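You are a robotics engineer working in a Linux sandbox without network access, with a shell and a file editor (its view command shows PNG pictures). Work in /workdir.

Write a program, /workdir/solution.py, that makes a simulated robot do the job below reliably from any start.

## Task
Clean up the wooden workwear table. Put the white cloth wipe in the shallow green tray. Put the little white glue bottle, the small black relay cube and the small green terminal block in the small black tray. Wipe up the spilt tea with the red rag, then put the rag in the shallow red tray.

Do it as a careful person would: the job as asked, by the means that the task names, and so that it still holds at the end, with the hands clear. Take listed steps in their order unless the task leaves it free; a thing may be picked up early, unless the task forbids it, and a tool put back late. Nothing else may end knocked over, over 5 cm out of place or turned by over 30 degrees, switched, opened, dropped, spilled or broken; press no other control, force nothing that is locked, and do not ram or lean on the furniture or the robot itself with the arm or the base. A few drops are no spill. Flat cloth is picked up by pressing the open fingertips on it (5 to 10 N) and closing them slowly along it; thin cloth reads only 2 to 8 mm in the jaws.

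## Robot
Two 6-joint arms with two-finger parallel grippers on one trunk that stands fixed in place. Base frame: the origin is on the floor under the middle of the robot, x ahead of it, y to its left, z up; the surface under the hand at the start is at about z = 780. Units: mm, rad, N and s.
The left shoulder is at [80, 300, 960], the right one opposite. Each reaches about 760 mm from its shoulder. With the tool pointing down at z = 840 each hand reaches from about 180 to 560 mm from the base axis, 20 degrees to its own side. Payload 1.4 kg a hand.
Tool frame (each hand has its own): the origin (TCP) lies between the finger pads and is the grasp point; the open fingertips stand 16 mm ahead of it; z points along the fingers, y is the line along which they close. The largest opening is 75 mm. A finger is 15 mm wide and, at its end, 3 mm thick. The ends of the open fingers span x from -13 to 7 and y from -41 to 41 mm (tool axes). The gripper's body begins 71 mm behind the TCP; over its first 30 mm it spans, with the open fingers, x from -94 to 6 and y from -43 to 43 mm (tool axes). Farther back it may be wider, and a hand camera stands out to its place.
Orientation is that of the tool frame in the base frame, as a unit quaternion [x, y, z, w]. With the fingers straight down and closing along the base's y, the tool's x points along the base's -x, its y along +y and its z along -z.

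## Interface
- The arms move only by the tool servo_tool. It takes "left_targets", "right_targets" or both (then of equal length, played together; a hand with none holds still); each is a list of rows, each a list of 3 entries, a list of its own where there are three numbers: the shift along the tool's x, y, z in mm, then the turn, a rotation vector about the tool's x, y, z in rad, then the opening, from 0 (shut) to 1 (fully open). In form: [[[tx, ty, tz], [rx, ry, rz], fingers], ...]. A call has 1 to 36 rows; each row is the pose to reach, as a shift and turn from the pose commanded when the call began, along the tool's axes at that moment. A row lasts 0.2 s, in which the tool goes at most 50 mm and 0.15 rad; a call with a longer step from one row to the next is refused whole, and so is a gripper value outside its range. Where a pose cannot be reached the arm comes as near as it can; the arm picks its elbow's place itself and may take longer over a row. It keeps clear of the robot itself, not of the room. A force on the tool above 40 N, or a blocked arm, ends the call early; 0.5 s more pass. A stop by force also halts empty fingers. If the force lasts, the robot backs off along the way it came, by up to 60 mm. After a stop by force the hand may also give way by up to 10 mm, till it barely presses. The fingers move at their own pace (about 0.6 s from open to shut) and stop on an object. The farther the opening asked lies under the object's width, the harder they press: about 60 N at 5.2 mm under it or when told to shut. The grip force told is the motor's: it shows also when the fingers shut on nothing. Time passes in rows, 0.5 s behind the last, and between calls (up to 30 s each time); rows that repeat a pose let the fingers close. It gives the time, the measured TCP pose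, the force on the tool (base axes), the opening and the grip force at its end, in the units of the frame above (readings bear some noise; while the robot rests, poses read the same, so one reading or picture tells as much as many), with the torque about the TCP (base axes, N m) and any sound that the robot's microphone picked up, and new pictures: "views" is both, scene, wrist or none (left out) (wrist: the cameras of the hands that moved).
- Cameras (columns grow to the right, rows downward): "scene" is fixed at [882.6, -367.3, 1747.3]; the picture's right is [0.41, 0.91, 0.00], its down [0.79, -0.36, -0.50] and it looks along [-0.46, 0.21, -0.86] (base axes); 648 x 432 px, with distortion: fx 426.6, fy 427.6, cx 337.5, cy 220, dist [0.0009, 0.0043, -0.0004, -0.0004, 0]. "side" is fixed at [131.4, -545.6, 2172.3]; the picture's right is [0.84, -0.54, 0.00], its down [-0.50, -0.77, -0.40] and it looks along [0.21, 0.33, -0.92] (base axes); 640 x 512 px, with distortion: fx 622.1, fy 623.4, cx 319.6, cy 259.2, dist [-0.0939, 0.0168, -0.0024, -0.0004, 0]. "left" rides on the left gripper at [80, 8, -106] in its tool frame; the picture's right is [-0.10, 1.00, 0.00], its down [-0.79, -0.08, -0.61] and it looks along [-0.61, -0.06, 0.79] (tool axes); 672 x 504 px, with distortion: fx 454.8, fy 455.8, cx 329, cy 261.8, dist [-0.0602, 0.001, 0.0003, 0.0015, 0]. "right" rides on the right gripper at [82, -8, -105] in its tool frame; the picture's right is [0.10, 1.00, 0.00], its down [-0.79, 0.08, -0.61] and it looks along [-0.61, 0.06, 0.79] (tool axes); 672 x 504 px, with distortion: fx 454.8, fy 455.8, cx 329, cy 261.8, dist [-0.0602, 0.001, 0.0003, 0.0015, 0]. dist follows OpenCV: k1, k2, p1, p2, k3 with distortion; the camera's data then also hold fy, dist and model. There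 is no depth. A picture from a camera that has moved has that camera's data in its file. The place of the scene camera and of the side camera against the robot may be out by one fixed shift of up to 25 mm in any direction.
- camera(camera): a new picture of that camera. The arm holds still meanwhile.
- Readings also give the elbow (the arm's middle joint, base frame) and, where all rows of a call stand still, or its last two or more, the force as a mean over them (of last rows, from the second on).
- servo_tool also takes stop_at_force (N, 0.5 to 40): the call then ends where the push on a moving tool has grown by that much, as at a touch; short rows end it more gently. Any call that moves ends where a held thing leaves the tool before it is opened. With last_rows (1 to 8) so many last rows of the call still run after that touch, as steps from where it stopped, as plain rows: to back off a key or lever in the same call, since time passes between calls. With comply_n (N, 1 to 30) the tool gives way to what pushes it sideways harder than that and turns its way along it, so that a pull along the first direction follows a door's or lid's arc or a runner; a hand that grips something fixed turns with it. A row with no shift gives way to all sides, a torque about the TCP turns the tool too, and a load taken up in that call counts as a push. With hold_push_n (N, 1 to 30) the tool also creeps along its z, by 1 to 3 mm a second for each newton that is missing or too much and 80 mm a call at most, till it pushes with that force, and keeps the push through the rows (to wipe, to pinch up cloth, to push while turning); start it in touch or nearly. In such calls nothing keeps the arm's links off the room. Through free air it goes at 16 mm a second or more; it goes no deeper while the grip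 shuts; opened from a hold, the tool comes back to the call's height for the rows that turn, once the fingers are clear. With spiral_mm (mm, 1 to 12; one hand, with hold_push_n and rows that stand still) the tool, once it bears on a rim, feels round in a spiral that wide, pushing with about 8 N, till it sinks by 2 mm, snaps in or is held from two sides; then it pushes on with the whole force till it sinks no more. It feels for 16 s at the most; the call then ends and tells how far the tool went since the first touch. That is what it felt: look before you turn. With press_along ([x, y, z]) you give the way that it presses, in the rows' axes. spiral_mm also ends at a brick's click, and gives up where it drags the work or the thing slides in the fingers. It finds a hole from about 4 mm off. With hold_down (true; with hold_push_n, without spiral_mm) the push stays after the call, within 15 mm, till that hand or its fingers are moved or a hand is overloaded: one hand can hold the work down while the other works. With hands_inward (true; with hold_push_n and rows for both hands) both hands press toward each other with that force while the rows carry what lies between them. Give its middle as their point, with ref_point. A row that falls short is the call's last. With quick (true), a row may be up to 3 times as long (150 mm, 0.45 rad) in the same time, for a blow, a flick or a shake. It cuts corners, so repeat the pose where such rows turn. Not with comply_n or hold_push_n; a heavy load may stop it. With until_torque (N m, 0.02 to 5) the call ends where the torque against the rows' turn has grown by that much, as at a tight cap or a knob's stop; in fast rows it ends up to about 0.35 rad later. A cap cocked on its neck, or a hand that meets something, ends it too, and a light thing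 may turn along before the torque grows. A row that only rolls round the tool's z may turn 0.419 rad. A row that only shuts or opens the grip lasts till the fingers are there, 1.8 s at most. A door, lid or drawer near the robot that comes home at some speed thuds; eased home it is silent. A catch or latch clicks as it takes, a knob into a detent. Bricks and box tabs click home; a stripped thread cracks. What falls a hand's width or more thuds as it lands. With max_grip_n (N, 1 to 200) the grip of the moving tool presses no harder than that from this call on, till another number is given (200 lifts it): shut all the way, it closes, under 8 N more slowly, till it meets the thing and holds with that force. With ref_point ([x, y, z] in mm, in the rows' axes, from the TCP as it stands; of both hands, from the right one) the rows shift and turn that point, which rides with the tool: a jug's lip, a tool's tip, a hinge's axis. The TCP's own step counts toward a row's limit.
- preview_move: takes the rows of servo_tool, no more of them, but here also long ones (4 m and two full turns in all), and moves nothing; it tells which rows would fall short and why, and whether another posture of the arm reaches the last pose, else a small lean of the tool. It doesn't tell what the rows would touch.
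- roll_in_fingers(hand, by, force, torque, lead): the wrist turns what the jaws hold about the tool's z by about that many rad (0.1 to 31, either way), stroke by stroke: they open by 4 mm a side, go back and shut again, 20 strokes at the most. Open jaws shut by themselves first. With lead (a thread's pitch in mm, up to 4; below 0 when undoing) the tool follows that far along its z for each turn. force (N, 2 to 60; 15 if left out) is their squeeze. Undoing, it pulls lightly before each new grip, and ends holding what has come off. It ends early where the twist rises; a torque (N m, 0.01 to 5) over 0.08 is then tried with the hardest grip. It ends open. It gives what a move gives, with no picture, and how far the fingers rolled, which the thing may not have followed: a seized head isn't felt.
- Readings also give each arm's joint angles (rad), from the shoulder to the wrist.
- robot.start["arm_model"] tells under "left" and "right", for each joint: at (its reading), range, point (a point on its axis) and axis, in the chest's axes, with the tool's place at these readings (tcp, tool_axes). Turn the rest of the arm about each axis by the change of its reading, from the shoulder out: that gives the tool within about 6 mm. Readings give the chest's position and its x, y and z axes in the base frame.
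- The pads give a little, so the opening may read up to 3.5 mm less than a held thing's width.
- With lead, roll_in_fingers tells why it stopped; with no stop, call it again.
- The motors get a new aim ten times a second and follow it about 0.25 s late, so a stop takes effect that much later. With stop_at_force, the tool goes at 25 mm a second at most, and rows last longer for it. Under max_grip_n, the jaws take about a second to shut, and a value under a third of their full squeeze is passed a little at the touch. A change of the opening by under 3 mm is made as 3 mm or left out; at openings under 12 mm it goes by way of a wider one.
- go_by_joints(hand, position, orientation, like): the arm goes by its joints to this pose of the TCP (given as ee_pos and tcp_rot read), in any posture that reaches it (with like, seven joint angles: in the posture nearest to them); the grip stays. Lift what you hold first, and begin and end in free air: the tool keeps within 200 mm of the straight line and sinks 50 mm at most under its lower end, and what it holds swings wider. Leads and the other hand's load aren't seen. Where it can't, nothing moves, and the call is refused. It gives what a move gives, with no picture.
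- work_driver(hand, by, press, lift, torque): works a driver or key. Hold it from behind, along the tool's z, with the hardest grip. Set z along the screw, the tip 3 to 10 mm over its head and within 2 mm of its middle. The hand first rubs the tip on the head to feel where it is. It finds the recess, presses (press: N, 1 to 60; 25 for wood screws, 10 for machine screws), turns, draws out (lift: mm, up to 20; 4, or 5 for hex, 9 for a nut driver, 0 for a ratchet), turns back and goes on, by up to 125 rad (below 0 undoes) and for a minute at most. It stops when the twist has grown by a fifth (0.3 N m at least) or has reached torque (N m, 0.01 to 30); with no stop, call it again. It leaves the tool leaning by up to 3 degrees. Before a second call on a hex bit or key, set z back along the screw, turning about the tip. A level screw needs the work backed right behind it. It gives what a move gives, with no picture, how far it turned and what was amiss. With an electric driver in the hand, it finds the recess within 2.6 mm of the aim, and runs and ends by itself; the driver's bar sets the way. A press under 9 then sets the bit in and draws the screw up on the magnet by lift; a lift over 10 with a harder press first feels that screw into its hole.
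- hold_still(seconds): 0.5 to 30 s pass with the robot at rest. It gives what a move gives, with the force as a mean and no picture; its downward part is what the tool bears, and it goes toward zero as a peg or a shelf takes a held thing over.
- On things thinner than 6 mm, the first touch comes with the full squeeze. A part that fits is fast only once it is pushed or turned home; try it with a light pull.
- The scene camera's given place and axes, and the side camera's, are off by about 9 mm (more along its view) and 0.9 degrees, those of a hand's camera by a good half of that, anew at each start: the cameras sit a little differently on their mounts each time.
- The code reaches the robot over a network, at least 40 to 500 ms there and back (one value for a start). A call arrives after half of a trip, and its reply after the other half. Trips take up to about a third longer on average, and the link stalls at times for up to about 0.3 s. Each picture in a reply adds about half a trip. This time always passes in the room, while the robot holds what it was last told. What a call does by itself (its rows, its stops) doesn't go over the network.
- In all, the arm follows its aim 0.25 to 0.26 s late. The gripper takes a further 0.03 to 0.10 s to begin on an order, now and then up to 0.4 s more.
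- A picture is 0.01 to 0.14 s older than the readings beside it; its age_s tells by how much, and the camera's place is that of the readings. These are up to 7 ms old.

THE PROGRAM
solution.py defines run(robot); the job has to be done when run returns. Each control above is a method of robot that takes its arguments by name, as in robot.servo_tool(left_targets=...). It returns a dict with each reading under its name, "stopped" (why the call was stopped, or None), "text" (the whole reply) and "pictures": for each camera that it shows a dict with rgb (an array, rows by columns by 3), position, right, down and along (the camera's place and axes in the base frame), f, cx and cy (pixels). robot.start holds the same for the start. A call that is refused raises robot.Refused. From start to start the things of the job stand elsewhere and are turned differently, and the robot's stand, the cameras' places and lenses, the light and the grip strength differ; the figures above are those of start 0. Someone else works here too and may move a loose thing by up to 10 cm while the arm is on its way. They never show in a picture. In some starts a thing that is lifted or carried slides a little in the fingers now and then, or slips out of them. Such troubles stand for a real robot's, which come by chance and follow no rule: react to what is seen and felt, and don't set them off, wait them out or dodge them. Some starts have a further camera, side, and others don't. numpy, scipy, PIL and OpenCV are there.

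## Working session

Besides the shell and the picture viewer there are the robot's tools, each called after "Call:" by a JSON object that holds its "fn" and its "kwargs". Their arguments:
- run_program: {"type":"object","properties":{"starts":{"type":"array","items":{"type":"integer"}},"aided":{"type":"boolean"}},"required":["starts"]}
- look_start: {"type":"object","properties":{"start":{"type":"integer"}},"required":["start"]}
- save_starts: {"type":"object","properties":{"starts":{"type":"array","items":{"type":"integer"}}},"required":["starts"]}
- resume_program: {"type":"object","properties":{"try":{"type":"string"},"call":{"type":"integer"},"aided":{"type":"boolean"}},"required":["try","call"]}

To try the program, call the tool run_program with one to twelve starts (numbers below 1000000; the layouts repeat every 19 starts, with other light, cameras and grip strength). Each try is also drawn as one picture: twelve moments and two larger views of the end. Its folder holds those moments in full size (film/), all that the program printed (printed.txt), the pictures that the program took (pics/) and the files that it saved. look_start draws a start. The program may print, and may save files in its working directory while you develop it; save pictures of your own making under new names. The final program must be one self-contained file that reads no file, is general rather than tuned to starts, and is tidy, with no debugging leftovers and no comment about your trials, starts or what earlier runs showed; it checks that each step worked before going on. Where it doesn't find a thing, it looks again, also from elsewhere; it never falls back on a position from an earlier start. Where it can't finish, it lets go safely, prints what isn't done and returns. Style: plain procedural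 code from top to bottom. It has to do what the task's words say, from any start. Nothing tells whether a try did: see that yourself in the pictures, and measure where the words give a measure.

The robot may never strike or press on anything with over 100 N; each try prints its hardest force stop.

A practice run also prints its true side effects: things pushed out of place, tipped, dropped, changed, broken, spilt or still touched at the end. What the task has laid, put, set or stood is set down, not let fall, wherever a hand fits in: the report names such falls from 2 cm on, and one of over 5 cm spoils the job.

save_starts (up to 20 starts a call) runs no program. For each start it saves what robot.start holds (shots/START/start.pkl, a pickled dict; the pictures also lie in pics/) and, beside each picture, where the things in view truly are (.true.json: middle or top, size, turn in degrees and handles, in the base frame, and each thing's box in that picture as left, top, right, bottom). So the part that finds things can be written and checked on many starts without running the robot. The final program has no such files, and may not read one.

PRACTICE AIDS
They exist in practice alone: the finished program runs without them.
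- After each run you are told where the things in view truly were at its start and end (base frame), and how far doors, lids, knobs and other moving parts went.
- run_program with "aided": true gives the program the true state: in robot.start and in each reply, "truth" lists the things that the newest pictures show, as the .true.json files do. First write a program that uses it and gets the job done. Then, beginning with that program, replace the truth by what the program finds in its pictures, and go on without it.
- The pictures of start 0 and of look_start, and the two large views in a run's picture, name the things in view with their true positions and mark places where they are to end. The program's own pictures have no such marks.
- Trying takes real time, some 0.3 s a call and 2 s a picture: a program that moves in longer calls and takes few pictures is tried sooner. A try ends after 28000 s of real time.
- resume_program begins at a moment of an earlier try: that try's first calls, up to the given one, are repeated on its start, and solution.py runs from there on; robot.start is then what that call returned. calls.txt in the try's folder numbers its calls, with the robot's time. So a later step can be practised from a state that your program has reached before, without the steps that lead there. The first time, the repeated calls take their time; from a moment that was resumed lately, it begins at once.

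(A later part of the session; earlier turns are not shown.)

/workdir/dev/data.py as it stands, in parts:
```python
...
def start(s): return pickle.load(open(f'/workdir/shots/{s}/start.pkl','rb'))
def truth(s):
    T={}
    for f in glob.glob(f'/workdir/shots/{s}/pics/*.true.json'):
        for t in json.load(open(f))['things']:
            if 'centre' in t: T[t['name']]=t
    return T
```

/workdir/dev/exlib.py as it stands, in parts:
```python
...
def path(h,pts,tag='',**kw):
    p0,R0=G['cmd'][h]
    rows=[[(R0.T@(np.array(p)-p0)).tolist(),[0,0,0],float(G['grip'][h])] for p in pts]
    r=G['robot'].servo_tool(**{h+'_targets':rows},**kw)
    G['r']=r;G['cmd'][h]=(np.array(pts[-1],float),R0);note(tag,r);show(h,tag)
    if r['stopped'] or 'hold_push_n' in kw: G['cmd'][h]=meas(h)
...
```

```bash
cd /workdir && cat dev/exlib.py dev/kin.py dev/data.py dev/lm.py dev/mont.py dev/mp.py dev/tips.py dev/truepose.py
```

```text
import numpy as np,pickle,time,cv2
from scipy.spatial.transform import Rotation as Ro
np.set_printoptions(precision=1,suppress=True,linewidth=200)
DOWN=np.diag([-1.,1,-1])
AX={'left':np.array([60.,300]),'right':np.array([60.,-300])}
G={'log':[]}
def ori(yaw,pitch=0,side=0):
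    return Ro.from_euler('ZYX',[yaw,-pitch,side],degrees=True).as_matrix()@DOWN
def az(h,p): return np.degrees(np.arctan2(p[1]-AX[h][1],p[0]-AX[h][0]))
def meas(h): r=G['r']; return np.array(r[h+'_ee_pos']),Ro.from_quat(r[h+'_tcp_rot']).as_matrix()
def init(robot):
    G['robot']=robot;G['r']=robot.start
    G['cmd']={h:meas(h) for h in AX};G['grip']={h:min(1,robot.start[h+'_finger_gap']/74.9) for h in AX}
    note('start',robot.start)
def note(tag,r):
    G['log'].append((tag,{k:v for k,v in r.items()},dict(G['cmd'])))
def save(): pickle.dump(G['log'],open('log.pkl','wb'))
def show(h,tag=''):
    r=G['r'];p,R=meas(h);c,C=G['cmd'][h]
    print(f"{tag:14s} t={r['t']:.1f} pos",p,'err',p-c,np.degrees(Ro.from_matrix(R@C.T).as_rotvec()),'F',r[h+'_ft_force'],'gap',r[h+'_finger_gap'],r[h+'_finger_force'],'stop',r['stopped'])
def move(h,p=None,R=None,grip=None,step=30,hold=0,n=None,tag='',**kw):
    p0,R0=G['cmd'][h]
    p=p0 if p is None else np.array(p,float);R=R0 if R is None else R
    rv=Ro.from_matrix(R0.T@R).as_rotvec();d=R0.T@(p-p0)
    g0=G['grip'][h];g=g0 if grip is None else grip
    if n is None: n=int(max(1,np.ceil(np.linalg.norm(d)/step),np.ceil(np.linalg.norm(rv)/0.12)))
    rows=[[(d*(i+1)/n).tolist(),(rv*(i+1)/n).tolist(),float(g0+(g-g0)*(i+1)/n)] for i in range(n)]
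    rows+=[rows[-1]]*hold
    r=G['robot'].servo_tool(**{h+'_targets':rows},**kw)
    G['r']=r;G['cmd'][h]=(p,R);G['grip'][h]=g
    note(tag,r);show(h,tag)
    if r['stopped'] or 'hold_push_n' in kw:
        print('   TEXT',[l for l in r['text'].split('\n') if not l.startswith(('left_','right_','chest'))])
        G['cmd'][h]=meas(h)
    return r
def cam(c,tag=''):
    r=G['robot'].camera(camera=c);note(tag,r);return r
def truth(r=None):
    r=r or G['robot'].start
    return r.get('truth')
def things(r=None):
    return {t['name']:t for t in (r or G['robot'].start)['truth'] if 'centre' in t}
def layout():
    T=things();b=T['black parts tray']['centre']
    L=[(641,-332),(627,-90),(714,-211),(611,-179),(666,-231),(617,-215),(708,-152),(588,-80),(616,-317),(647,-187),(649,-160),(656,-162),(662,-107),(635,-171),(622,-143),(711,-246),(620,-119),(700,-152),(588,-162)]
    return int(np.argmin([np.hypot(b[0]-x,b[1]-y) for x,y in L]))
def reset(h,p=None,R=None,tag='reset'):
    m,M=meas(h);p=m if p is None else np.array(p,float);R=M if R is None else R
    r=G['robot'].go_by_joints(hand=h,position=p.tolist(),orientation=Ro.from_matrix(R).as_quat().tolist())
    G['r']=r;G['cmd'][h]=(p,R);note(tag,r);show(h,tag)
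def path(h,pts,tag='',**kw):
    p0,R0=G['cmd'][h]
    rows=[[(R0.T@(np.array(p)-p0)).tolist(),[0,0,0],float(G['grip'][h])] for p in pts]
    r=G['robot'].servo_tool(**{h+'_targets':rows},**kw)
    G['r']=r;G['cmd'][h]=(np.array(pts[-1],float),R0);note(tag,r);show(h,tag)
    if r['stopped'] or 'hold_push_n' in kw: G['cmd'][h]=meas(h)
def pinch(h,xy,R,grip=1,push=7):
    move(h,[xy[0],xy[1],900],R,grip=grip,step=40,tag='over')
    move(h,[xy[0],xy[1],815],tag='near')
    move(h,[xy[0],xy[1],770],step=5,stop_at_force=5,tag='touch')
    move(h,n=4,hold_push_n=push,tag='push')
    move(h,grip=0,n=10,hold=3,hold_push_n=push,views='wrist',tag='pinch')
    move(h,meas(h)[0]+[0,0,45],step=15,tag='lift')
    reset(h,[xy[0],xy[1],840],R)
def tell(name):
    r=cam('side');t=things(r).get(name)
    if t: print('   TRUTH',{k:v for k,v in t.items() if k!='box'})
import numpy as np,pickle
from scipy.spatial.transform import Rotation as Ro
from scipy.optimize import least_squares
d=pickle.load(open('shots/0/start.pkl','rb'))
M=d['arm_model']
def fk(h,q):
    m=M[h];R=np.eye(3);t=np.zeros(3)
    for i in range(7):
        a=np.array(m['axis'][i]);p=np.array(m['point'][i])
        r=Ro.from_rotvec(a*(q[i]-m['at'][i])).as_matrix()
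        t=t+R@(p-r@p);R=R@r
    return R@np.array(m['tcp'])+t+[0,0,960],R@np.array(m['tool_axes']).T
def ik(h,p,R):
    m=M[h];idx=[0,1,3,4,5,6];rg=np.array(m['range'])[idx]
    def full(x):
        q=np.zeros(7);q[idx]=x;return q
    def f(x):
        P,Q=fk(h,full(x));return np.r_[P-p,200*Ro.from_matrix(Q@R.T).as_rotvec()]
    r=least_squares(f,np.array(m['at'])[idx],bounds=(rg[:,0],rg[:,1]))
    return r.x,np.linalg.norm(r.fun)
D=np.diag([-1.,1,-1])
if __name__=='__main__':
    for z in (796,840,900,950):
      for roll in (0,45,90):
        out=[]
        for tilt in (0,10,20,30,40,50):
            R=Ro.from_euler('y',-tilt,degrees=True).as_matrix()@D@Ro.from_euler('z',roll,degrees=True).as_matrix()
            lo,hi=400,900
            while hi-lo>4:
                x=(lo+hi)/2
                q,e=ik('right',np.array([x,-300,z]),R)
                if e<1 and q[2]<2.85: lo=x
                else: hi=x
            out.append(int(lo-60))
        print(z,roll,out,q.round(2))
import pickle,json,os,glob
def start(s): return pickle.load(open(f'/workdir/shots/{s}/start.pkl','rb'))
def truth(s):
    T={}
    for f in glob.glob(f'/workdir/shots/{s}/pics/*.true.json'):
        for t in json.load(open(f))['things']:
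            if 'centre' in t: T[t['name']]=t
    return T
import sys,pickle; sys.path.insert(0,'/workdir/dev')
from mont import *
from truepose import proj
# crop helper on logs
def crop(p,c,half=260,out=300):
    u=proj(p,[c])[0];s=half*p['f']/np.linalg.norm(np.array(c)-p['position'])
    M=np.array([[out/2/s,0,out/2-u[0]*out/2/s],[0,out/2/s,out/2-u[1]*out/2/s]])
    return cv2.warpAffine(p['rgb'],M,(out,out),flags=cv2.INTER_CUBIC)
def lab(i,t): i=np.ascontiguousarray(i);cv2.putText(i,t,(3,16),0,.55,(255,255,0),2);return i
def load(d): return pickle.load(open(d+'/log.pkl','rb'))
import pickle,cv2,numpy as np,sys
def mont(ims,cols,out,sc=1):
    h=max(i.shape[0] for i in ims);w=max(i.shape[1] for i in ims)
    rows=(len(ims)+cols-1)//cols
    M=np.zeros((rows*h,cols*w,3),np.uint8)
    for k,i in enumerate(ims):
        M[(k//cols)*h:(k//cols)*h+i.shape[0],(k%cols)*w:(k%cols)*w+i.shape[1]]=i
    if sc!=1: M=cv2.resize(M,None,fx=sc,fy=sc,interpolation=cv2.INTER_AREA)
    cv2.imwrite(out,M[...,::-1])
if __name__=='__main__':
    S=[pickle.load(open(f'shots/{s}/start.pkl','rb')) for s in range(19)]
    for a,b in((0,9),(9,19)):
        ims=[]
        for s in range(a,b):
            i=S[s]['pictures']['scene']['rgb'].copy();cv2.putText(i,str(s),(5,25),0,1,(255,255,0),2);ims.append(i)
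        mont(ims,3,f'dev/scene{a}.png')
    for s,d in enumerate(S):
        print(s,{c:(p['rgb'].shape[:2],p['position'].round(),p['f'],p['model']) for c,p in d['pictures'].items() if c in('scene','side')},d['left_ee_pos'],d['right_ee_pos'],d['chest position'])
import sys,glob,os; sys.path.insert(0,'/workdir/dev')
from mont import *
# usage: mp.py rundir cols scale name1 name2 ...
d=sys.argv[1];cols=int(sys.argv[2]);sc=float(sys.argv[3]);ims=[]
for n in sys.argv[4:]:
    for f in sorted(glob.glob(f'{d}/pics/{n}*.png')):
        i=cv2.imread(f)[...,::-1].copy();cv2.putText(i,os.path.basename(f)[:-4],(5,22),0,.7,(255,255,0),2);ims.append(i)
mont(ims,cols,'/workdir/dev/m.png',sc)
import sys; sys.path.insert(0,'dev')
from reg import *; from data import *; from lm import *
def ray(p,u):
    K=np.array([[p['f'],0,p['cx']],[0,p['fy'],p['cy']],[0,0,1]]);n=cv2.undistortPoints(np.array(u,float).reshape(-1,1,2),K,np.array(p['dist'])).reshape(-1,2)
    return np.c_[n,np.ones(len(n))]@camR(p).T
def tips(p):
    f=cv2.GaussianBlur(p['rgb'],(0,0),.8).astype(float);w=np.median(f[wood(p['rgb'])],0);f=f/w*[140,110,83]
    m=((f.max(2)<85)&(f.max(2)-f.min(2)<25)).astype(np.uint8);m=cv2.morphologyEx(m,cv2.MORPH_OPEN,np.ones((3,3)))
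    n,l,st,_=cv2.connectedComponentsWithStats(m);m=np.isin(l,[k for k in range(1,n) if st[k,4]>5000])
    out=[]
    for a,b in((140,290),(390,530)):
        v,u=np.nonzero(m[130:,a:b]);t=v.min();out.append((u[v<t+5].mean()+a,t+130-.5))
    return np.array(out)
if __name__=='__main__':
  np.set_printoptions(precision=2)
  ims=[]
  for h in('right','left'):
    A=[]
    for s in range(59):
        d=start(s);p=d['pictures'][h];u=tips(p);R=Ro.from_quat(d[h+'_tcp_rot']).as_matrix();C=R.T@(p['position']-d[h+'_ee_pos']);r=ray(p,u)@R
        P=C+r*((16-C[2])/r[:,2])[:,None];A.append(np.r_[P[:,:2].ravel(),u.ravel(),C])
        if s<6: ims+=[cv2.resize(p['rgb'][int(v)-15:int(v)+55,int(x)-35:int(x)+35],None,fx=3,fy=3) for x,v in u]
    A=np.array(A);print(h,np.median(A,0),'\n  sd',1.48*np.median(abs(A-np.median(A,0)),0),'\n',A.min(0),'\n',A.max(0))
  mont(ims,8,'dev/m.png')
import numpy as np,pickle,json,cv2,itertools
from scipy.spatial.transform import Rotation as Ro
from scipy.optimize import least_squares
def camR(p): return np.array([p['right'],p['down'],p['along']]).T
def proj(p,X,C=None,R=None,dist=True):
    if C is None: C=np.array(p['position']);R=camR(p)
    Y=(np.asarray(X,float)-C)@R
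    x,y=Y[:,0]/Y[:,2],Y[:,1]/Y[:,2]
    if dist:
        k1,k2,p1,p2,k3=p['dist'];r2=np.minimum(x*x+y*y,4);g=1+k1*r2+k2*r2*r2
        x,y=x*g+2*p1*x*y+p2*(r2+2*x*x),y*g+p1*(r2+2*y*y)+2*p2*x*y
    return np.c_[p['f']*x+p['cx'],p['fy']*y+p['cy']]
def corners(t):
    R=Ro.from_euler('z',t['yaw'],degrees=True).as_matrix()
    return np.array(t['centre'])+(np.array(list(itertools.product((-.5,.5),repeat=3)))*t['size'])@R.T
def fit(p,things,shape,verbose=False):
    C0=np.array(p['position']);R0=camR(p);H,W=shape
    T=[t for t in things if 'box' in t and 'size' in t and 'centre' in t and t.get('tilt',0)==0 and 'bottle' not in t['name']]
    def f(x):
        C=C0+x[:3];R=Ro.from_rotvec(x[3:]/100).as_matrix()@R0;r=[]
        for t in T:
            u=proj(p,corners(t),C,R);b=np.r_[u.min(0),u.max(0)];B=np.array(t['box'])
            ok=(B>0)&(B<np.array([W,H,W,H])-1)
            r+=list((b-B)[ok])
        return np.r_[r,x[:3]/100,x[3:]/50]
    r=least_squares(f,np.zeros(6),loss='soft_l1')
    if verbose: print(r.fun.round(1))
    cov=np.linalg.inv(r.jac.T@r.jac)
    return r.x[:3],r.x[3:]/100,len(r.fun)-6,np.sqrt(np.mean(r.fun[:-6]**2)) if len(r.fun)>6 else 0,np.sqrt(np.diag(cov))
if __name__=='__main__':
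  for c in ('right','left','scene'):
    for s in range(19):
        d=pickle.load(open(f'shots/{s}/start.pkl','rb'));p=d['pictures'][c]
        th=json.load(open(f'shots/{s}/pics/000_{c}.true.json'))['things']
        dc,dr,n,rms,sd=fit(p,th,p['rgb'].shape[:2],s==1)
        if n>=10: print(c,s,dc.round(1),np.degrees(dr).round(1),n,round(rms,2),sd.round(1))
```

```bash
cd /workdir && cat dev/reg.py dev/cs.py dev/fing.py; python3 -c "
import sys; sys.path.insert(0,'dev')
from data import *
d=start(0)
print(d.keys())
import pprint; pprint.pprint(d['arm_model'],width=200)
pprint.pprint(truth(0),width=200)
print({k:v for k,v in d['pictures']['right'].items() if k!='rgb'})
"; ls runs/002_start0 runs/002_start0/pics runs/003_start1/pics
```

```text
import sys; sys.path.insert(0,'/workdir/dev')
import numpy as np,pickle,json,cv2
from scipy.spatial.transform import Rotation as Ro
from scipy.optimize import least_squares,minimize
from truepose import camR,proj
np.set_printoptions(precision=1,suppress=True,linewidth=200)
X0,X1,Y0,Y1,RES=180,900,-720,720,2.
gx,gy=np.meshgrid(np.arange(X0,X1,RES),np.arange(Y0,Y1,RES),indexing='ij')
GP=np.c_[gx.ravel(),gy.ravel(),np.full(gx.size,780.)]
def pose(p,x):
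    return np.array(p['position'])+x[:3],Ro.from_rotvec(x[3:]/100).as_matrix()@camR(p)
def ortho(p,C,R,img=None):
    img=p['rgb'] if img is None else img
    u=proj(p,GP,C,R).astype(np.float32);Y=(GP-C)@R
    u[(Y[:,2]<20)|(np.hypot(Y[:,0],Y[:,1])>1.3*Y[:,2])]=-100
    return cv2.remap(img,u[:,0].reshape(gx.shape),u[:,1].reshape(gx.shape),cv2.INTER_LINEAR)
def wood(rgb):
    f=cv2.GaussianBlur(rgb,(0,0),1).astype(np.float32)+1;r,g,b=f[...,0],f[...,1],f[...,2]
    return (g/r>.6)&(g/r<.9)&(b/g<.93)&(b/g>.55)&(r>60)
def hp(rgb,m,s1,s2):
    L=np.log(rgb.astype(np.float32).mean(2)+3);m=m.astype(np.float32)
    f=lambda s:cv2.GaussianBlur(L*m,(0,0),s)/(cv2.GaussianBlur(m,(0,0),s)+1e-4)
    return f(s1)-f(s2)
def render(things):
    pass
def calib_fixed(p,things):
    "fit fixed camera to the truth: cloth outlines and tray silhouettes, by edge search"
    f=cv2.GaussianBlur(p['rgb'],(0,0),.6).astype(np.float32)
    segs=[]
    for t in things:
        if t['name'].endswith('tray') and 'centre' in t:
            R=Ro.from_euler('z',t['yaw'],degrees=True).as_matrix();a,b,h=t['size'];c=np.array(t['centre'])
            for n,l,w in((R[:,0],b,a),(-R[:,0],b,a),(R[:,1],a,b),(-R[:,1],a,b)):
                if n@(np.array(p['position'])-c-n*w/2)>0: continue
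                d=np.cross([0,0,1],n)
                for s in np.linspace(-.35,.35,12): segs.append((c+n*w/2+d*l*s+[0,0,h/2],n))
        if t['name']=='white wipe' or t['name']=='shop rag':
            K=np.array(t['corners']);c=K.mean(0)
            for i in range(4):
                a,b=K[i],K[(i+1)%4];n=np.cross(b-a,[0,0,1.]);n/=np.linalg.norm(n);n*=np.sign(n@(a-c))
                for s in ((.04,.07,.1,.13,.87,.9,.93,.96)): segs.append((a+(b-a)*s,n))
    P=np.array([s[0] for s in segs]);N=np.array([s[1] for s in segs])
    W=cv2.GaussianBlur(wood(p['rgb']).astype(np.float32),(0,0),1.5)
    def samp(im,u): return cv2.remap(im,u[:,0].astype(np.float32)[None],u[:,1].astype(np.float32)[None],cv2.INTER_LINEAR)[0]
    best=max(((samp(W,proj(p,P+N*5+[dx,dy,0]))-samp(W,proj(p,P-N*5+[dx,dy,0]))).sum(),dx,dy) for dx in range(-60,61,3) for dy in range(-60,61,3))
    x=np.array([-best[1],-best[2],0,0,0,0.])
    for rng in (8,6,4,3):
        C,R=pose(p,x);ss=np.arange(-rng,rng+.1,.25)
        g=np.array([np.linalg.norm(samp(f,proj(p,P+N*(s+1.5),C,R))-samp(f,proj(p,P+N*(s-1.5),C,R)),axis=1) for s in ss])
        U=proj(p,P+N*ss[g.argmax(0)][:,None],C,R);w=g.max(0)>25
        D=proj(p,P+np.cross(N,[0,0,1]),C,R)-proj(p,P,C,R);nn=np.c_[-D[:,1],D[:,0]];nn/=np.linalg.norm(nn,axis=1)[:,None]
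        r=least_squares(lambda x:np.r_[(((proj(p,P,*pose(p,x))-U)*nn).sum(1))[w],x[:3]/15,x[3:]/1.],x,loss='soft_l1',f_scale=.5);x=r.x
    return x,np.median(abs(r.fun))
def register(p,ref,refm,x0=None):
    img=cv2.GaussianBlur(p['rgb'],(0,0),1.2);wm=cv2.erode(wood(p['rgb']).astype(np.uint8),np.ones((9,9)))
    C0=np.array(p['position'])
    near=(np.linalg.norm(GP-C0,axis=1)<max(4*(C0[2]-780),300)).reshape(gx.shape)
    def getm(x): return (ortho(p,*pose(p,x),wm*255)>250)&near
    # coarse: colour NCC over shifts and turns
    def feats(o): 
        o=o.astype(np.float32)+5;s=o.sum(2);return np.dstack([o[...,0]/s,o[...,1]/s])
    best=None
    Rf=hp(ref,refm,1,6)*refm
    cands=[]
    for rx in(-6,0,6):
      for ry in(-8,-4,0,4,8):
        for rz in(-6,-3,0,3,6):
            x=np.array([0,0,0,rx,ry,rz],float)
            # keep the point ahead fixed
            C,R=pose(p,x);a=np.array(p['along']);t=min((780-C0[2])/a[2],300);x[:3]=C0+a*t-R[:,2]*t-C0
            m=getm(x);ii,jj=np.nonzero(m)
            if len(ii)<500: continue
            i0,i1,j0,j1=max(ii.min(),20),min(ii.max(),m.shape[0]-21),max(jj.min(),20),min(jj.max(),m.shape[1]-21)
            o=ortho(p,*pose(p,x),img)[i0:i1,j0:j1];m=m[i0:i1,j0:j1];H=np.clip(hp(o,m,1,6),-.1,.1)*m
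            sc=cv2.matchTemplate(np.clip(Rf[i0-20:i1+20,j0-20:j1+20],-.1,.1).astype(np.float32),H.astype(np.float32),cv2.TM_CCORR_NORMED)
            k=np.unravel_index(sc.argmax(),sc.shape);x[:2]+=(np.array(k)-20)*RES;cands.append((sc.max(),x))
    cands.sort(key=lambda c:-c[0]);out=[]
    for _,x in cands[:2]:
      for s1 in (1.5,1):
        m=getm(x)&refm;ii,jj=np.nonzero(m)
        if len(ii)<300: continue
        o=ortho(p,*pose(p,x),img);H=hp(o,m,s1,6);Rr=hp(ref,m,s1,6).astype(np.float32)
        Rr=np.where(m,Rr,hp(ref,refm,s1,6)).astype(np.float32)
        sel=np.random.RandomState(0).permutation(len(ii))[:6000];ii,jj=ii[sel],jj[sel]
        C,R=pose(p,x);rays=(np.c_[gx[ii,jj],gy[ii,jj],np.full(len(ii),780.)]-C)@R;h=H[ii,jj]
        from scipy.ndimage import map_coordinates
        def f(x):
            C,R=pose(p,x);d=rays@R.T;Q=C+d*((780-C[2])/d[:,2])[:,None]
            v=map_coordinates(Rr,[(Q[:,0]-X0)/RES,(Q[:,1]-Y0)/RES],order=1)
            return np.r_[(v/v.std()-h/h.std()),x[:3]/15,x[3:]/6]
        st=np.array([.5,.5,.5,.2,.2,.2]);jac=lambda x:np.array([(f(x+e*k)-f(x-e*k))/(2*k) for e,k in zip(np.eye(6),st)]).T
        for it in range(25):
            e=f(x);J=jac(x);w=1/np.sqrt(1+(e/.5)**2);dx=-np.linalg.solve(J.T@(J*w[:,None]),J.T@(w*e));x=x+1.3*dx
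            if abs(dx).max()<.02: break
      out.append((1-np.mean(e**2)/2,x))
    return max(out,key=lambda o:o[0])
def make_ref(start):
    acc=[];
    for c in('side','scene'):
        p=start['pictures'][c];x,res=calib_fixed(p,start['truth']);print(c,x,res)
        o=ortho(p,*pose(p,x));acc.append((o,cv2.erode(wood(o).astype(np.uint8),np.ones((5,5)))>0))
    return acc
if __name__=='__main__':
    log=pickle.load(open(sys.argv[1]+'/log.pkl','rb'))
    acc=make_ref(log[0][1]);ref,refm=acc[0]
    cv2.imwrite('/workdir/dev/m.png',np.vstack([a[0] for a in acc])[...,::-1])
    res=[]
    for tag,r,cmd in log:
        for h in('right','left'):
            if h not in r.get('pictures',{}): continue
            p=r['pictures'][h]
            try: sc,x=register(p,ref,refm)
            except Exception as e: print(tag,'fail',e);continue
            C,R=pose(p,x);E=Ro.from_rotvec(x[3:]/100).as_matrix();tcp=np.array(r[h+'_ee_pos'])
            dt=C+E@(tcp-p['position'])-tcp
            print(f'{tag:10s}',h,tcp,'score %.2f'%sc,'dTCP',dt,'rot',np.degrees(x[3:]/100),flush=True)
            res.append((tag,h,sc,C,R,{k:v for k,v in r.items() if k!='pictures'},{k:v for k,v in p.items() if k!='rgb'}))
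    pickle.dump(res,open(sys.argv[1]+'/reg.pkl','wb'))
import sys; sys.path.insert(0,'dev')
from reg import *; from data import *; from lm import load
from truepose import corners
np.set_printoptions(precision=2)
for d in ('runs/002_start0','runs/003_start2'):
    o=[]
    for tag,r,c in load(d):
        if 'right' in r.get('pictures',{}):
            f=r['pictures']['right']['rgb'].reshape(-1,3)+1.;m=(f.min(1)>120)&(f[:,2]>f[:,0]*.93)
            w=wood(r['pictures']['right']['rgb']).ravel()
            if m.sum()>5000: x=np.median(f[m],0);y=np.median(f[w],0);o.append(f'{tag}:{x[1]:.0f}/{x[0]/x[1]:.2f}/{x[2]/x[1]:.2f} w{y[1]:.0f}')
    print(o)
C={};X={}
for s in range(59):
    d=start(s);T=truth(s)
    for c in('scene',):
        p=d['pictures'][c];x,res=calib_fixed(p,list(T.values()));X[s,c]=x;P=pose(p,x);o=ortho(p,*P)
        sel=(gx>520)&(gx<760)&(abs(gy)<500)&(o.sum(2)>200);w=np.median(o[sel],axis=0)
        f=(cv2.GaussianBlur(p['rgb'].astype(np.float32),(0,0),.7)+4)/(w+4)*np.array([140,110,83])
        def inside(K,er=3):
            m=np.zeros(f.shape[:2],np.uint8);cv2.fillConvexPoly(m,cv2.convexHull(proj(p,K,*P).round().astype(np.int32)),1);return cv2.erode(m,np.ones((er,er)))>0
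        M={}
        for n,t in T.items():
            if 'size' in t:
                K=corners(t)
                if 'bottle' in n: K=(K-t['centre'])*[.6,.6,.55]+t['centre']-[0,0,17]
                M[n]=inside(K,5 if 'tray' in n else 3)
            else: M[n]=inside(np.array(t['corners']),9)
        rc=np.array(T['shop rag']['centre']);box=lambda c,a,b:np.array([[c[0]+i*a,c[1]+j*b,780] for i in(-1,1) for j in(-1,1)])
        M['tea']=inside(box(rc+[121,-200,0],18,18),1)
        anyo=cv2.dilate(np.any(list(M.values()),0).astype(np.uint8),np.ones((25,25)))>0
        M['wood']=inside(box(rc+[100,-300,0],230,560))&~anyo
        M['floor']=inside(box(rc+[-230,-300,0],40,560))&~anyo&(f[...,1]>f[...,0]*1.15)
        for n,m in M.items():
            v=f[m];v=v[np.random.randint(len(v),size=300)] if len(v) else v;C.setdefault(n,[]).append(v)
pickle.dump(X,open('dev/calib.pkl','wb'))
img=np.full((700,1400,3),255,np.uint8);cols=dict(zip(C,[(0,0,255),(255,0,255),(0,0,0),(120,120,0),(0,200,200),(255,150,150),(200,0,0),(0,150,0),(150,80,0),(230,190,120),(0,255,0)]))
for k,(n,v) in enumerate(C.items()):
    v=np.vstack(v);a=np.log(v[:,0]/v[:,1]);b=np.log(v[:,2]/v[:,1]);L=v.max(1)
    print(f'{n:24s}',*[np.percentile(z,[1,10,50,90,99]) for z in(a,b)],np.percentile(L,[1,10,50,90,99]).round())
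    for i in range(0,len(v),3): cv2.circle(img,(int(600+a[i]*400),int(200-b[i]*400)),1,cols[n],-1)
    cv2.putText(img,n,(10,20+20*k),0,.6,cols[n],2)
for a in np.arange(-1.5,2,.25): cv2.line(img,(int(600+a*400),0),(int(600+a*400),700),(200,200,200));cv2.line(img,(0,int(200-a*400)),(1400,int(200-a*400)),(200,200,200));cv2.putText(img,f'{a}',(int(600+a*400),690),0,.5,(0,0,0));cv2.putText(img,f'{a}',(1350,int(200-a*400)),0,.5,(0,0,0))
cv2.imwrite('dev/m.png',img[...,::-1])
import sys; sys.path.insert(0,'dev')
from tips import *
L=load('runs/002_start0');np.set_printoptions(precision=2)
P={}
for tag,r,c in L:
    if 'right' in r.get('pictures',{}) and 'right_ee_pos' in r:
        p=r['pictures']['right'];R=Ro.from_quat(r['right_tcp_rot']).as_matrix();C=R.T@(p['position']-r['right_ee_pos'])
        if tag in('wipe830','g.5','g0','block','black'): print(tag,C,r['right_finger_gap'])
        P[tag]=(p,R,C,r['right_finger_gap'])
p,R,C,g=P['wipe830']
F={'Ltip':[(201.5,182),(261,187.5)],'Rtip':[(441.5,205.5),(384.5,199.5)],'Lknee':[(160,232),(226,238)],'Rknee':[(463,252),(403,245)],'Lsh':[(25,325),(118,331)],'Rsh':[(610,380),(527,377)],'Rcorner':[(626,413),(538,410)],'Rin':[(431,232),(375,226)],'Rinner':[(534,408),(441,403)],'rack':[(300,405),(400,412)],'Lslot':[(108,346),(204,354)]}
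out={}
for n,(a,b) in F.items():
    ra,rb=ray(p,[a,b])@R;s=-1 if n[0]=='L' or n=='rack' else 1
    A=np.c_[ra,-rb];rhs=np.array([0,s*(74.9-37.1)/2,0]);t=np.linalg.lstsq(A,rhs,rcond=None)[0];out[n]=C+ra*t[0]
    print(n,out[n],np.linalg.norm(A@t-rhs).round(2))
off=np.array([7,0,14])-(out['Ltip']+out['Rtip'])/2;print('off',off)
for n in out: print(n,out[n]+off)
print(tips(p),tips(P['block'][0]))
print('profile')
Cc=C+off
for u in [(431,232),(430,260),(429,300),(429,350),(429,400),(429,440),(429,465)]:
    r=ray(p,[u])[0]@R;print(u,Cc+r*(37.45-Cc[1])/r[1])
X=pickle.load(open('dev/calib.pkl','rb'))
def tri(obs):
    A=np.zeros((3,3));b=np.zeros(3)
    for s,u in obs:
        p=dict(start(s)['pictures']['scene']);C,R=pose(p,X[s,'scene']);p.update(right=R[:,0],down=R[:,1],along=R[:,2]);r=ray(p,[u])[0];r/=np.linalg.norm(r);M=np.eye(3)-np.outer(r,r);A+=M;b+=M@C
    return np.linalg.solve(A,b)
print('shelf front top right',tri([(0,(194,166)),(1,(139,182)),(9,(241,165)),(16,(171,126))]))
print('shelf front bottom right',tri([(0,(200,190)),(1,(142,204)),(9,(243,183)),(12,(159,168))]))
print('shelf front top left',tri([(1,(531,143)),(9,(551,259)),(12,(536,160)),(5,(564,249))]))
dict_keys(['stopped', 'text', 't', 'left_ee_pos', 'left_tcp_rot', 'left_ft_force', 'left_ft_torque', 'left_finger_gap', 'left_finger_force', 'left_joint angles', 'left_elbow', 'right_ee_pos', 'right_tcp_rot', 'right_ft_force', 'right_ft_torque', 'right_finger_gap', 'right_finger_force', 'right_joint angles', 'right_elbow', 'chest position', 'chest axes', 'pictures', 'arm_model'])
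{'left': {'at': [0.00436, 0.07156, 0.0, 1.62246, 1.44356, 1.57778, -0.00663],
          'axis': [[0.0, 0.0, -1.0], [0.0043, 1.0, 0.0], [0.0, 0.0, 0.0], [0.0043, 1.0, 0.0], [0.0043, 1.0, 0.0], [1.0, -0.0043, 0.0041], [-0.0041, -0.0069, 1.0]],
          'point': [[60.0, 300.0, -40.9], [80.0, 299.9, 0.0], [80.0, 299.9, 0.0], [98.9, 299.8, 263.3], [349.4, 298.7, 292.8], [389.2, 298.6, 218.9], [349.8, 299.0, 183.5]],
          'range': [[-2.58309, 3.01942], [-1.53589, 2.05949], [0.0, 0.0], [0.03491, 3.05433], [-1.53589, 1.53589], [0.03491, 3.10669], [-2.05949, 2.05949]],
          'slides': [False, False, False, False, False, False, False],
          'tcp': [306.3, 300.4, 52.3],
          'tool_axes': [[-0.9999, 0.0109, -0.004], [0.0109, 0.9999, 0.0069], [0.0041, 0.0069, -1.0]]},
 'right': {'at': [-0.00209, 0.17401, 0.0, 1.50919, 1.45159, 1.56573, -0.00401],
           'axis': [[0.0, 0.0, 1.0], [0.002, 1.0, 0.0], [0.0, 0.0, 0.0], [0.002, 1.0, 0.0], [0.002, 1.0, 0.0], [-1.0, 0.002, -0.0068], [0.0068, 0.0051, -1.0]],
           'point': [[60.0, -300.0, -40.9], [80.0, -300.0, 0.0], [80.0, -300.0, 0.0], [125.7, -300.1, 260.0], [375.9, -300.6, 292.2], [415.9, -300.7, 218.4], [376.6, -300.5, 182.9]],
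           'range': [[-2.58309, 3.01942], [-1.53589, 2.05949], [0.0, 0.0], [0.03491, 3.05433], [-1.53589, 1.53589], [0.03491, 3.10669], [-2.05949, 2.05949]],
           'slides': [False, False, False, False, False, False, False],
           'tcp': [333.5, -299.9, 51.6],
           'tool_axes': [[-1.0, -0.002, -0.0069], [-0.002, 1.0, 0.0051], [0.0068, 0.0051, -1.0]]}}
{'black parts tray': {'centre': [641.0, -332.0, 800.0], 'foot_top_z': [780.0, 820.0], 'name': 'black parts tray', 'size': [140.0, 100.0, 40.0], 'tilt': 0, 'yaw': 90.0},
 'four-way terminal block': {'centre': [643.0, -523.0, 789.0], 'foot_top_z': [780.0, 798.0], 'name': 'four-way terminal block', 'size': [48.0, 22.0, 18.0], 'tilt': 0, 'yaw': 177.0},
 'glue bottle': {'centre': [303.0, -432.0, 827.0], 'foot_top_z': [780.0, 875.0], 'name': 'glue bottle', 'size': [28.0, 27.0, 95.0], 'tilt': 0, 'yaw': -173.0},
 'green pass tray': {'centre': [369.0, -142.0, 791.0], 'foot_top_z': [780.0, 802.0], 'name': 'green pass tray', 'size': [190.0, 130.0, 22.0], 'tilt': 0, 'yaw': -21.0},
 'red reject tray': {'box': [-27, 23, 106, 280], 'centre': [360.0, 31.0, 791.0], 'foot_top_z': [780.0, 802.0], 'name': 'red reject tray', 'size': [190.0, 130.0, 22.0], 'tilt': 0, 'yaw': 1.0},
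 'relay': {'centre': [483.0, -557.0, 793.0], 'foot_top_z': [780.0, 806.0], 'name': 'relay', 'size': [28.0, 22.0, 26.0], 'tilt': 0, 'yaw': -160.0},
 'shop rag': {'box': [71, 73, 408, 341],
              'centre': [448.0, 241.0, 781.0],
              'corners': [[318.0, 345.0, 782.0], [346.0, 107.0, 781.0], [587.0, 134.0, 782.0], [558.0, 371.0, 784.0]],
              'lies_open': 1.0,
              'name': 'shop rag',
              'own_corners': [[587.0, 134.0, 782.0], [558.0, 371.0, 784.0], [318.0, 345.0, 782.0], [346.0, 107.0, 781.0]],
              'top_z': 785.0},
 'white wipe': {'centre': [400.0, -332.0, 781.0],
                'corners': [[299.0, -279.0, 781.0], [301.0, -379.0, 781.0], [501.0, -381.0, 781.0], [500.0, -282.0, 781.0]],
                'lies_open': 0.52,
                'name': 'white wipe',
                'own_corners': [[501.0, -381.0, 781.0], [499.0, -381.0, 783.0], [301.0, -376.0, 782.0], [301.0, -379.0, 781.0]],
                'top_z': 788.0}}
{'position': array([ 250.9, -308.5, 1114.7]), 'right': array([-0.1007,  0.9949,  0.0035]), 'down': array([0.7837, 0.0771, 0.6163]), 'along': array([ 0.6129,  0.0648, -0.7875]), 'f': 454.8, 'cx': 329.0, 'cy': 261.8, 'fy': 455.8, 'dist': array([-0.0602,  0.001 ,  0.0003,  0.0015,  0.    ]), 'model': 'radial', 'age_s': 0.021}
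runs/002_start0:
calls.txt
film
film.png
log.pkl
pics
printed.txt
reg.pkl
solution.py

runs/002_start0/pics:
000_left.json
000_left.png
000_right.json
000_right.png
000_scene.json
000_scene.png
000_side.json
000_side.png
001_right.json
001_right.png
002_right.json
002_right.png
003_right.json
003_right.png
005_right.json
005_right.png
031_right.json
031_right.png
031_scene.json
031_scene.png
032_right.json
032_right.png
034_right.json
034_right.png
034_scene.json
034_scene.png
035_right.json
035_right.png
037_right.json
037_right.png
037_scene.json
037_scene.png
038_right.json
038_right.png
040_right.json
040_right.png
040_scene.json
040_scene.png
041_right.json
041_right.png
043_right.json
043_right.png
046_right.json
046_right.png
048_right.json
048_right.png
048_scene.json
048_scene.png
049_right.json
049_right.png
049_scene.json
049_scene.png
050_right.json
050_right.png
050_scene.json
050_scene.png
051_side.json
051_side.png
052_right.json
052_right.png
052_scene.json
052_scene.png
053_right.json
053_right.png
053_scene.json
053_scene.png
055_right.json
055_right.png
055_scene.json
055_scene.png
056_right.json
056_right.png
056_scene.json
056_scene.png

runs/003_start1/pics:
000_left.json
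000_left.png
000_right.json
000_right.png
000_scene.json
000_scene.png
000_side.json
000_side.png
007_right.json
007_right.png
011_right.json
011_right.png
011_scene.json
011_scene.png
012_side.json
012_side.png
013_right.json
013_right.png
013_scene.json
013_scene.png
014_side.json
014_side.png
016_right.json
016_right.png
016_scene.json
016_scene.png
018_right.json
018_right.png
021_side.json
021_side.png
027_left.json
027_left.png
031_left.json
031_left.png
031_scene.json
031_scene.png
032_side.json
032_side.png
033_left.json
033_left.png
033_scene.json
033_scene.png
034_left.json
034_left.png
034_scene.json
034_scene.png
035_side.json
035_side.png
037_left.json
037_left.png
038_left.json
038_left.png
038_scene.json
038_scene.png
039_side.json
039_side.png
042_left.json
042_left.png
042_scene.json
042_scene.png
043_left.json
043_left.png
043_scene.json
043_scene.png
044_side.json
044_side.png
046_left.json
046_left.png
046_scene.json
046_scene.png
048_left.json
048_left.png
049_scene.json
049_scene.png
050_side.json
050_side.png
```

View /workdir/start0/pics/000_scene.png

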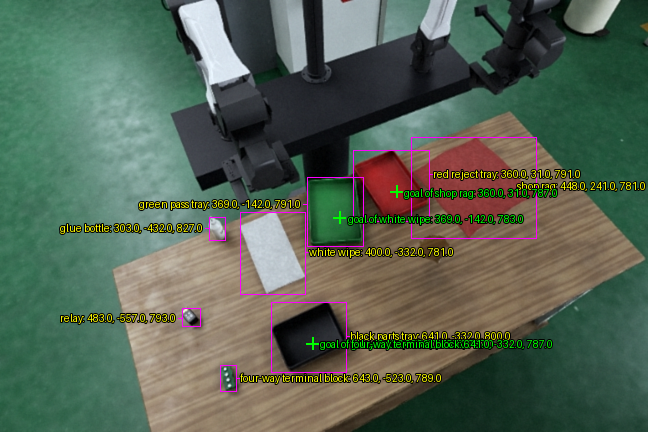

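View /workdir/dev/scene0.png

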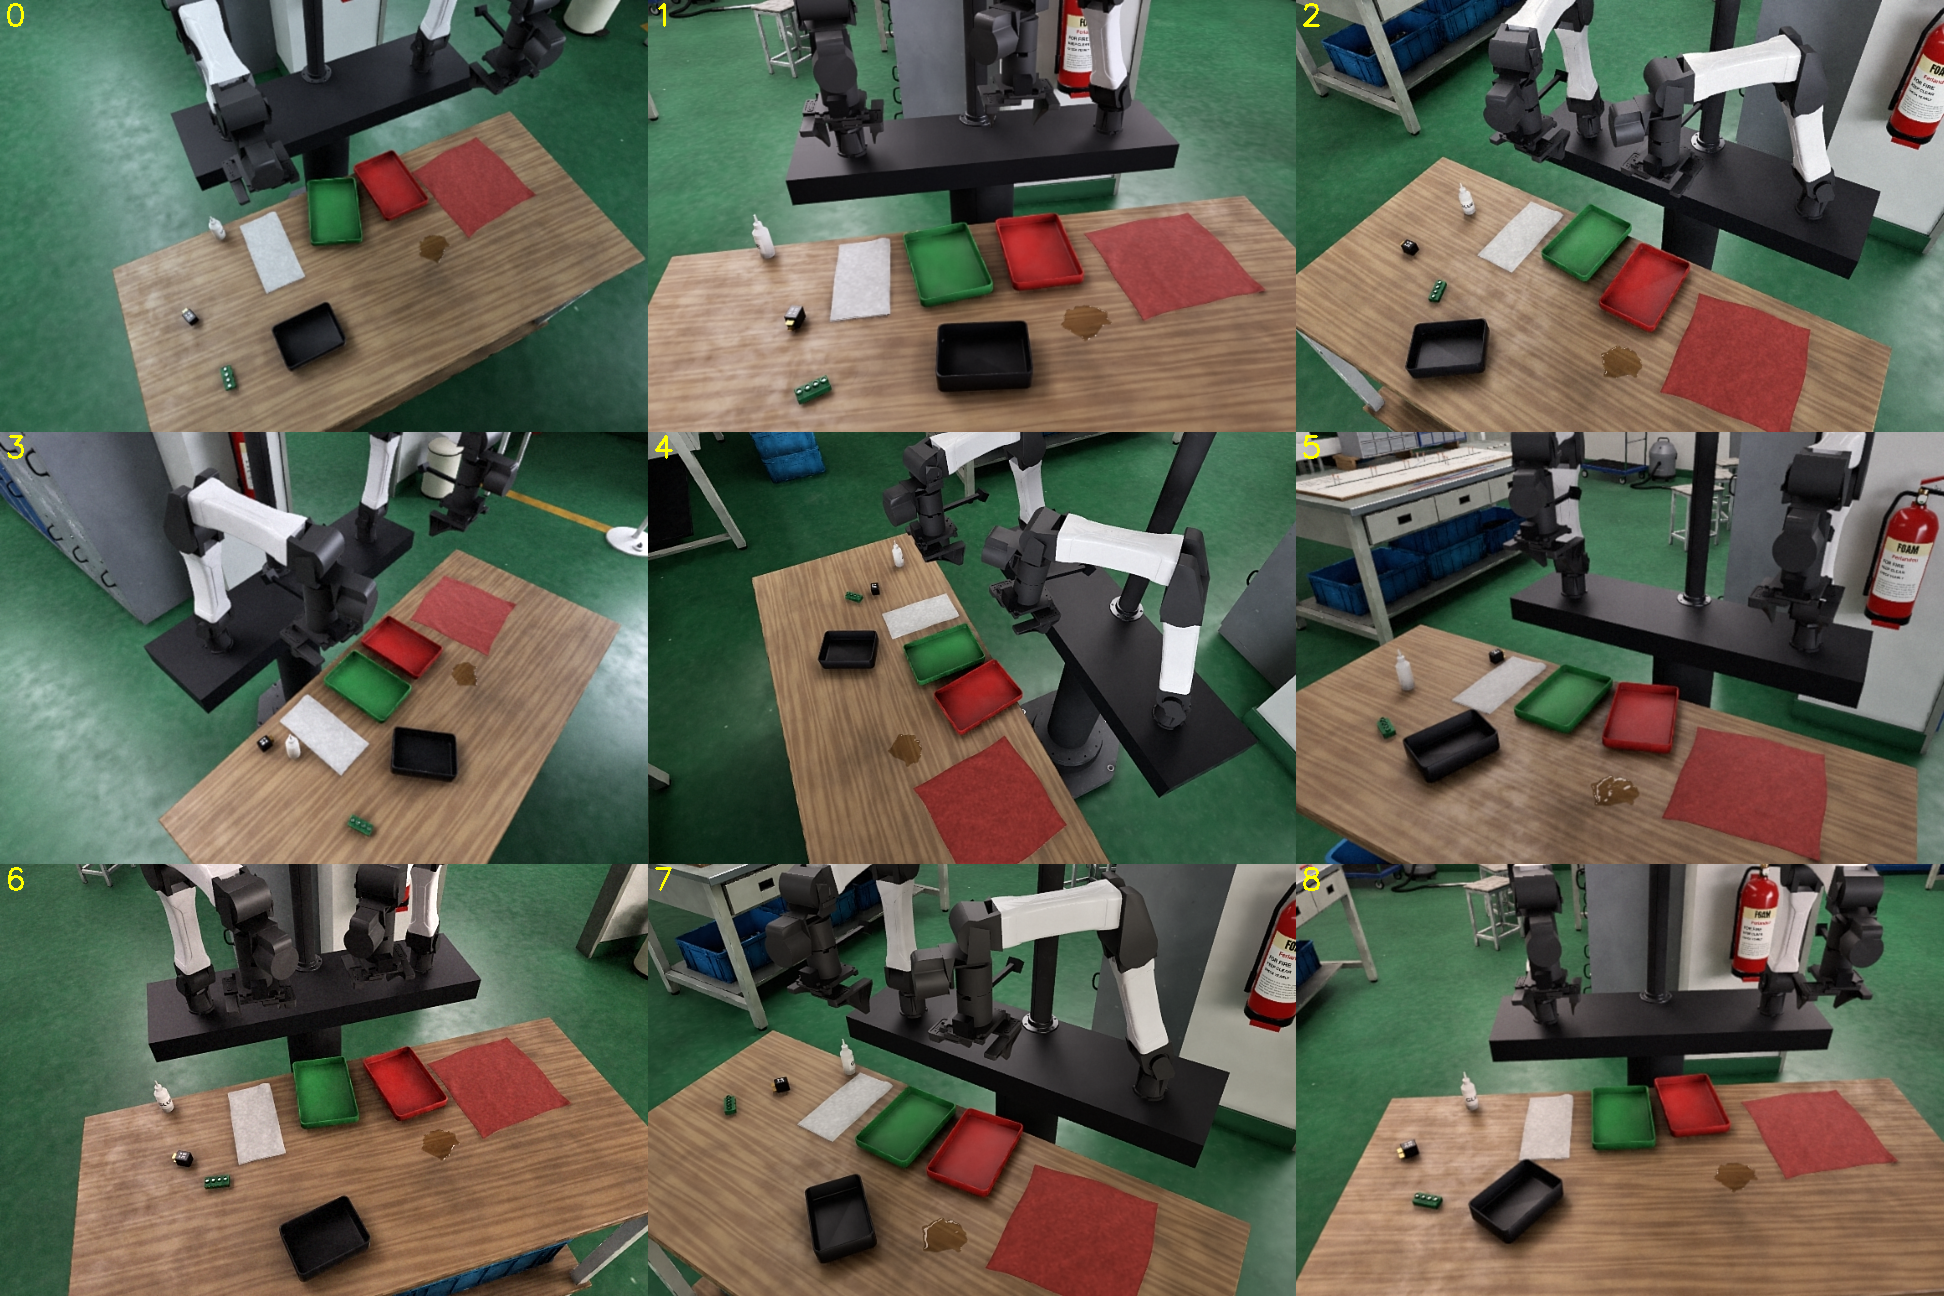

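```bash
cd /workdir && python3 dev/mp.py runs/002_start0 4 0.7 000_right 001_right 002_right 003_right 005_right 031_right 035_right 038_right 041_right 043_right 046_right 048_right 049_right 050_right 053_right 056_right; cat runs/002_start0/calls.txt | head -70; python3 - <<'E'
import sys; sys.path.insert(0,'dev')
from data import *
import numpy as np
for s in range(19):
    d=start(s);T=truth(s)
    print(s,np.round(d['left_ee_pos']),np.round(d['right_ee_pos']),' '.join(f"{n.split()[0][:5]}({t['centre'][0]:.0f},{t['centre'][1]:.0f},{t.get('yaw',0):.0f})" for n,t in sorted(T.items())))
E
```

```text
1 1.6 s servo_tool
2 3.0 s servo_tool
3 5.3 s servo_tool
4 7.1 s servo_tool
5 9.4 s servo_tool
6 10.3 s servo_tool
7 11.2 s servo_tool
8 12.0 s servo_tool
9 12.9 s servo_tool
10 13.7 s servo_tool
11 14.6 s servo_tool
12 15.5 s servo_tool
13 16.3 s servo_tool
14 17.2 s servo_tool
15 18.1 s servo_tool
16 18.9 s servo_tool
17 19.8 s servo_tool
18 20.6 s servo_tool
19 21.5 s servo_tool
20 22.4 s servo_tool
21 23.2 s servo_tool
22 24.1 s servo_tool
23 24.9 s servo_tool
24 25.8 s servo_tool
25 27.5 s servo_tool
26 29.1 s servo_tool
27 30.4 s servo_tool
28 31.5 s servo_tool
29 33.8 s servo_tool
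30 35.0 s servo_tool
31 36.2 s servo_tool
32 38.0 s servo_tool
33 39.4 s servo_tool
34 40.5 s servo_tool
35 42.6 s servo_tool
36 43.8 s servo_tool
37 45.0 s servo_tool
38 47.5 s servo_tool
39 48.9 s servo_tool
40 51.8 s servo_tool
41 53.5 s servo_tool
42 57.4 s servo_tool
43 59.2 s servo_tool
44 61.3 s servo_tool
45 61.6 s camera
46 64.9 s servo_tool
47 68.4 s servo_tool
48 70.6 s servo_tool
49 73.3 s servo_tool
50 75.7 s servo_tool
0 [ 306.  300. 1012.] [ 334. -300. 1012.] black(641,-332,90) four-(643,-523,177) glue(303,-432,-173) green(369,-142,-21) red(360,31,1) relay(483,-557,-160) shop(448,241,0) white(400,-332,0)
1 [ 273.   25. 1012.] [ 291. -266. 1011.] black(627,-90,83) four-(635,-344,-68) glue(303,-464,-2) green(396,-126,8) red(390,50,-180) relay(491,-386,-17) shop(448,291,0) white(400,-282,0)
2 [ 269.   34. 1013.] [ 320. -230. 1011.] black(714,-211,-55) four-(621,-336,22) glue(400,-442,134) green(346,-128,-5) red(390,50,-180) relay(564,-473,-85) shop(448,291,0) white(400,-282,0)
3 [ 306.  300. 1011.] [ 321. -228. 1011.] black(611,-179,33) four-(598,-384,15) glue(386,-363,-112) green(399,-113,1) red(390,50,-180) relay(323,-394,84) shop(448,291,0) white(400,-282,0)
4 [ 269.   43. 1012.] [ 344. -245. 1012.] black(666,-231,-25) four-(606,-427,-46) glue(437,-510,-66) green(440,-120,180) red(410,37,-171) relay(540,-425,-105) shop(498,291,0) white(450,-282,0)
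5 [ 306.  298. 1033.] [ 275. -189. 1033.] black(617,-215,-22) four-(628,-374,-116) glue(503,-452,-6) green(390,-120,180) red(374,51,18) relay(331,-349,167) shop(448,291,0) white(400,-282,0)
6 [ 263.   69. 1012.] [ 286. -170. 1011.] black(708,-152,-79) four-(531,-328,81) glue(305,-416,111) green(366,-61,173) red(392,126,-174) relay(462,-387,-117) shop(448,342,0) white(400,-232,0)
7 [ 269.   37. 1012.] [ 279. -277. 1011.] black(588,-80,-129) four-(484,-500,-128) glue(257,-353,-123) green(340,-120,180) red(328,43,6) relay(382,-445,-38) shop(398,291,0) white(350,-282,0)
8 [ 306.  301. 1011.] [ 300. -254. 1011.] black(616,-317,139) four-(596,-483,-107) glue(321,-456,145) green(390,-120,-180) red(358,37,-175) relay(465,-550,-61) shop(448,292,0) white(400,-282,0)
9 [ 306.  298. 1012.] [ 315. -238. 1012.] black(647,-187,-65) four-(557,-478,-66) glue(363,-492,47) green(434,-131,-20) red(390,50,-180) relay(315,-392,-161) shop(448,291,0) white(400,-282,0)
10 [ 265.   67. 1012.] [ 321. -229. 1012.] black(649,-160,-41) four-(612,-450,-109) glue(328,-321,-27) green(442,-67,-2) red(367,108,167) relay(390,-404,101) shop(448,341,0) white(400,-232,0)
11 [ 271.   22. 1011.] [ 276. -282. 1011.] black(656,-162,-8) four-(465,-478,-82) glue(266,-414,35) green(340,-120,180) red(340,50,-180) relay(342,-378,-30) shop(398,291,0) white(350,-282,0)
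12 [ 274.   24. 1012.] [ 289. -268. 1011.] black(662,-107,9) four-(604,-391,-9) glue(357,-508,-7) green(465,-128,-178) red(431,48,-171) relay(546,-391,-149) shop(498,291,0) white(450,-282,0)
13 [ 271.   21. 1011.] [ 291. -265. 1011.] black(635,-171,-153) four-(507,-373,-2) glue(310,-322,163) green(448,-66,-86) red(327,125,-178) relay(403,-451,158) shop(398,341,0) white(350,-232,0)
14 [ 266.   60. 1012.] [ 311. -242. 1011.] black(622,-143,-66) four-(559,-299,-82) glue(503,-448,66) green(409,-127,165) red(364,61,179) relay(383,-436,114) shop(448,291,0) white(400,-282,0)
15 [ 270.   42. 1012.] [ 290. -266. 1011.] black(711,-246,-160) four-(577,-238,15) glue(341,-400,159) green(361,-102,-2) red(364,67,-172) relay(480,-400,-70) shop(448,291,0) white(400,-282,0)
16 [ 305.  298. 1011.] [ 307. -248. 1011.] black(620,-119,77) four-(437,-377,-109) glue(327,-511,121) green(409,-127,-93) red(390,50,-180) relay(559,-455,-72) shop(448,292,0) white(400,-282,0)
17 [ 264.   72. 1011.] [ 307. -248. 1011.] black(700,-152,116) four-(468,-303,174) glue(331,-304,-129) green(444,-74,19) red(390,100,-180) relay(533,-384,-2) shop(448,342,0) white(400,-232,0)
18 [ 305.  300. 1033.] [ 284. -311. 1034.] black(588,-162,156) four-(546,-470,83) glue(332,-585,175) green(390,-170,180) red(390,0,-180) relay(527,-375,-113) shop(448,241,0) white(400,-332,0)
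```

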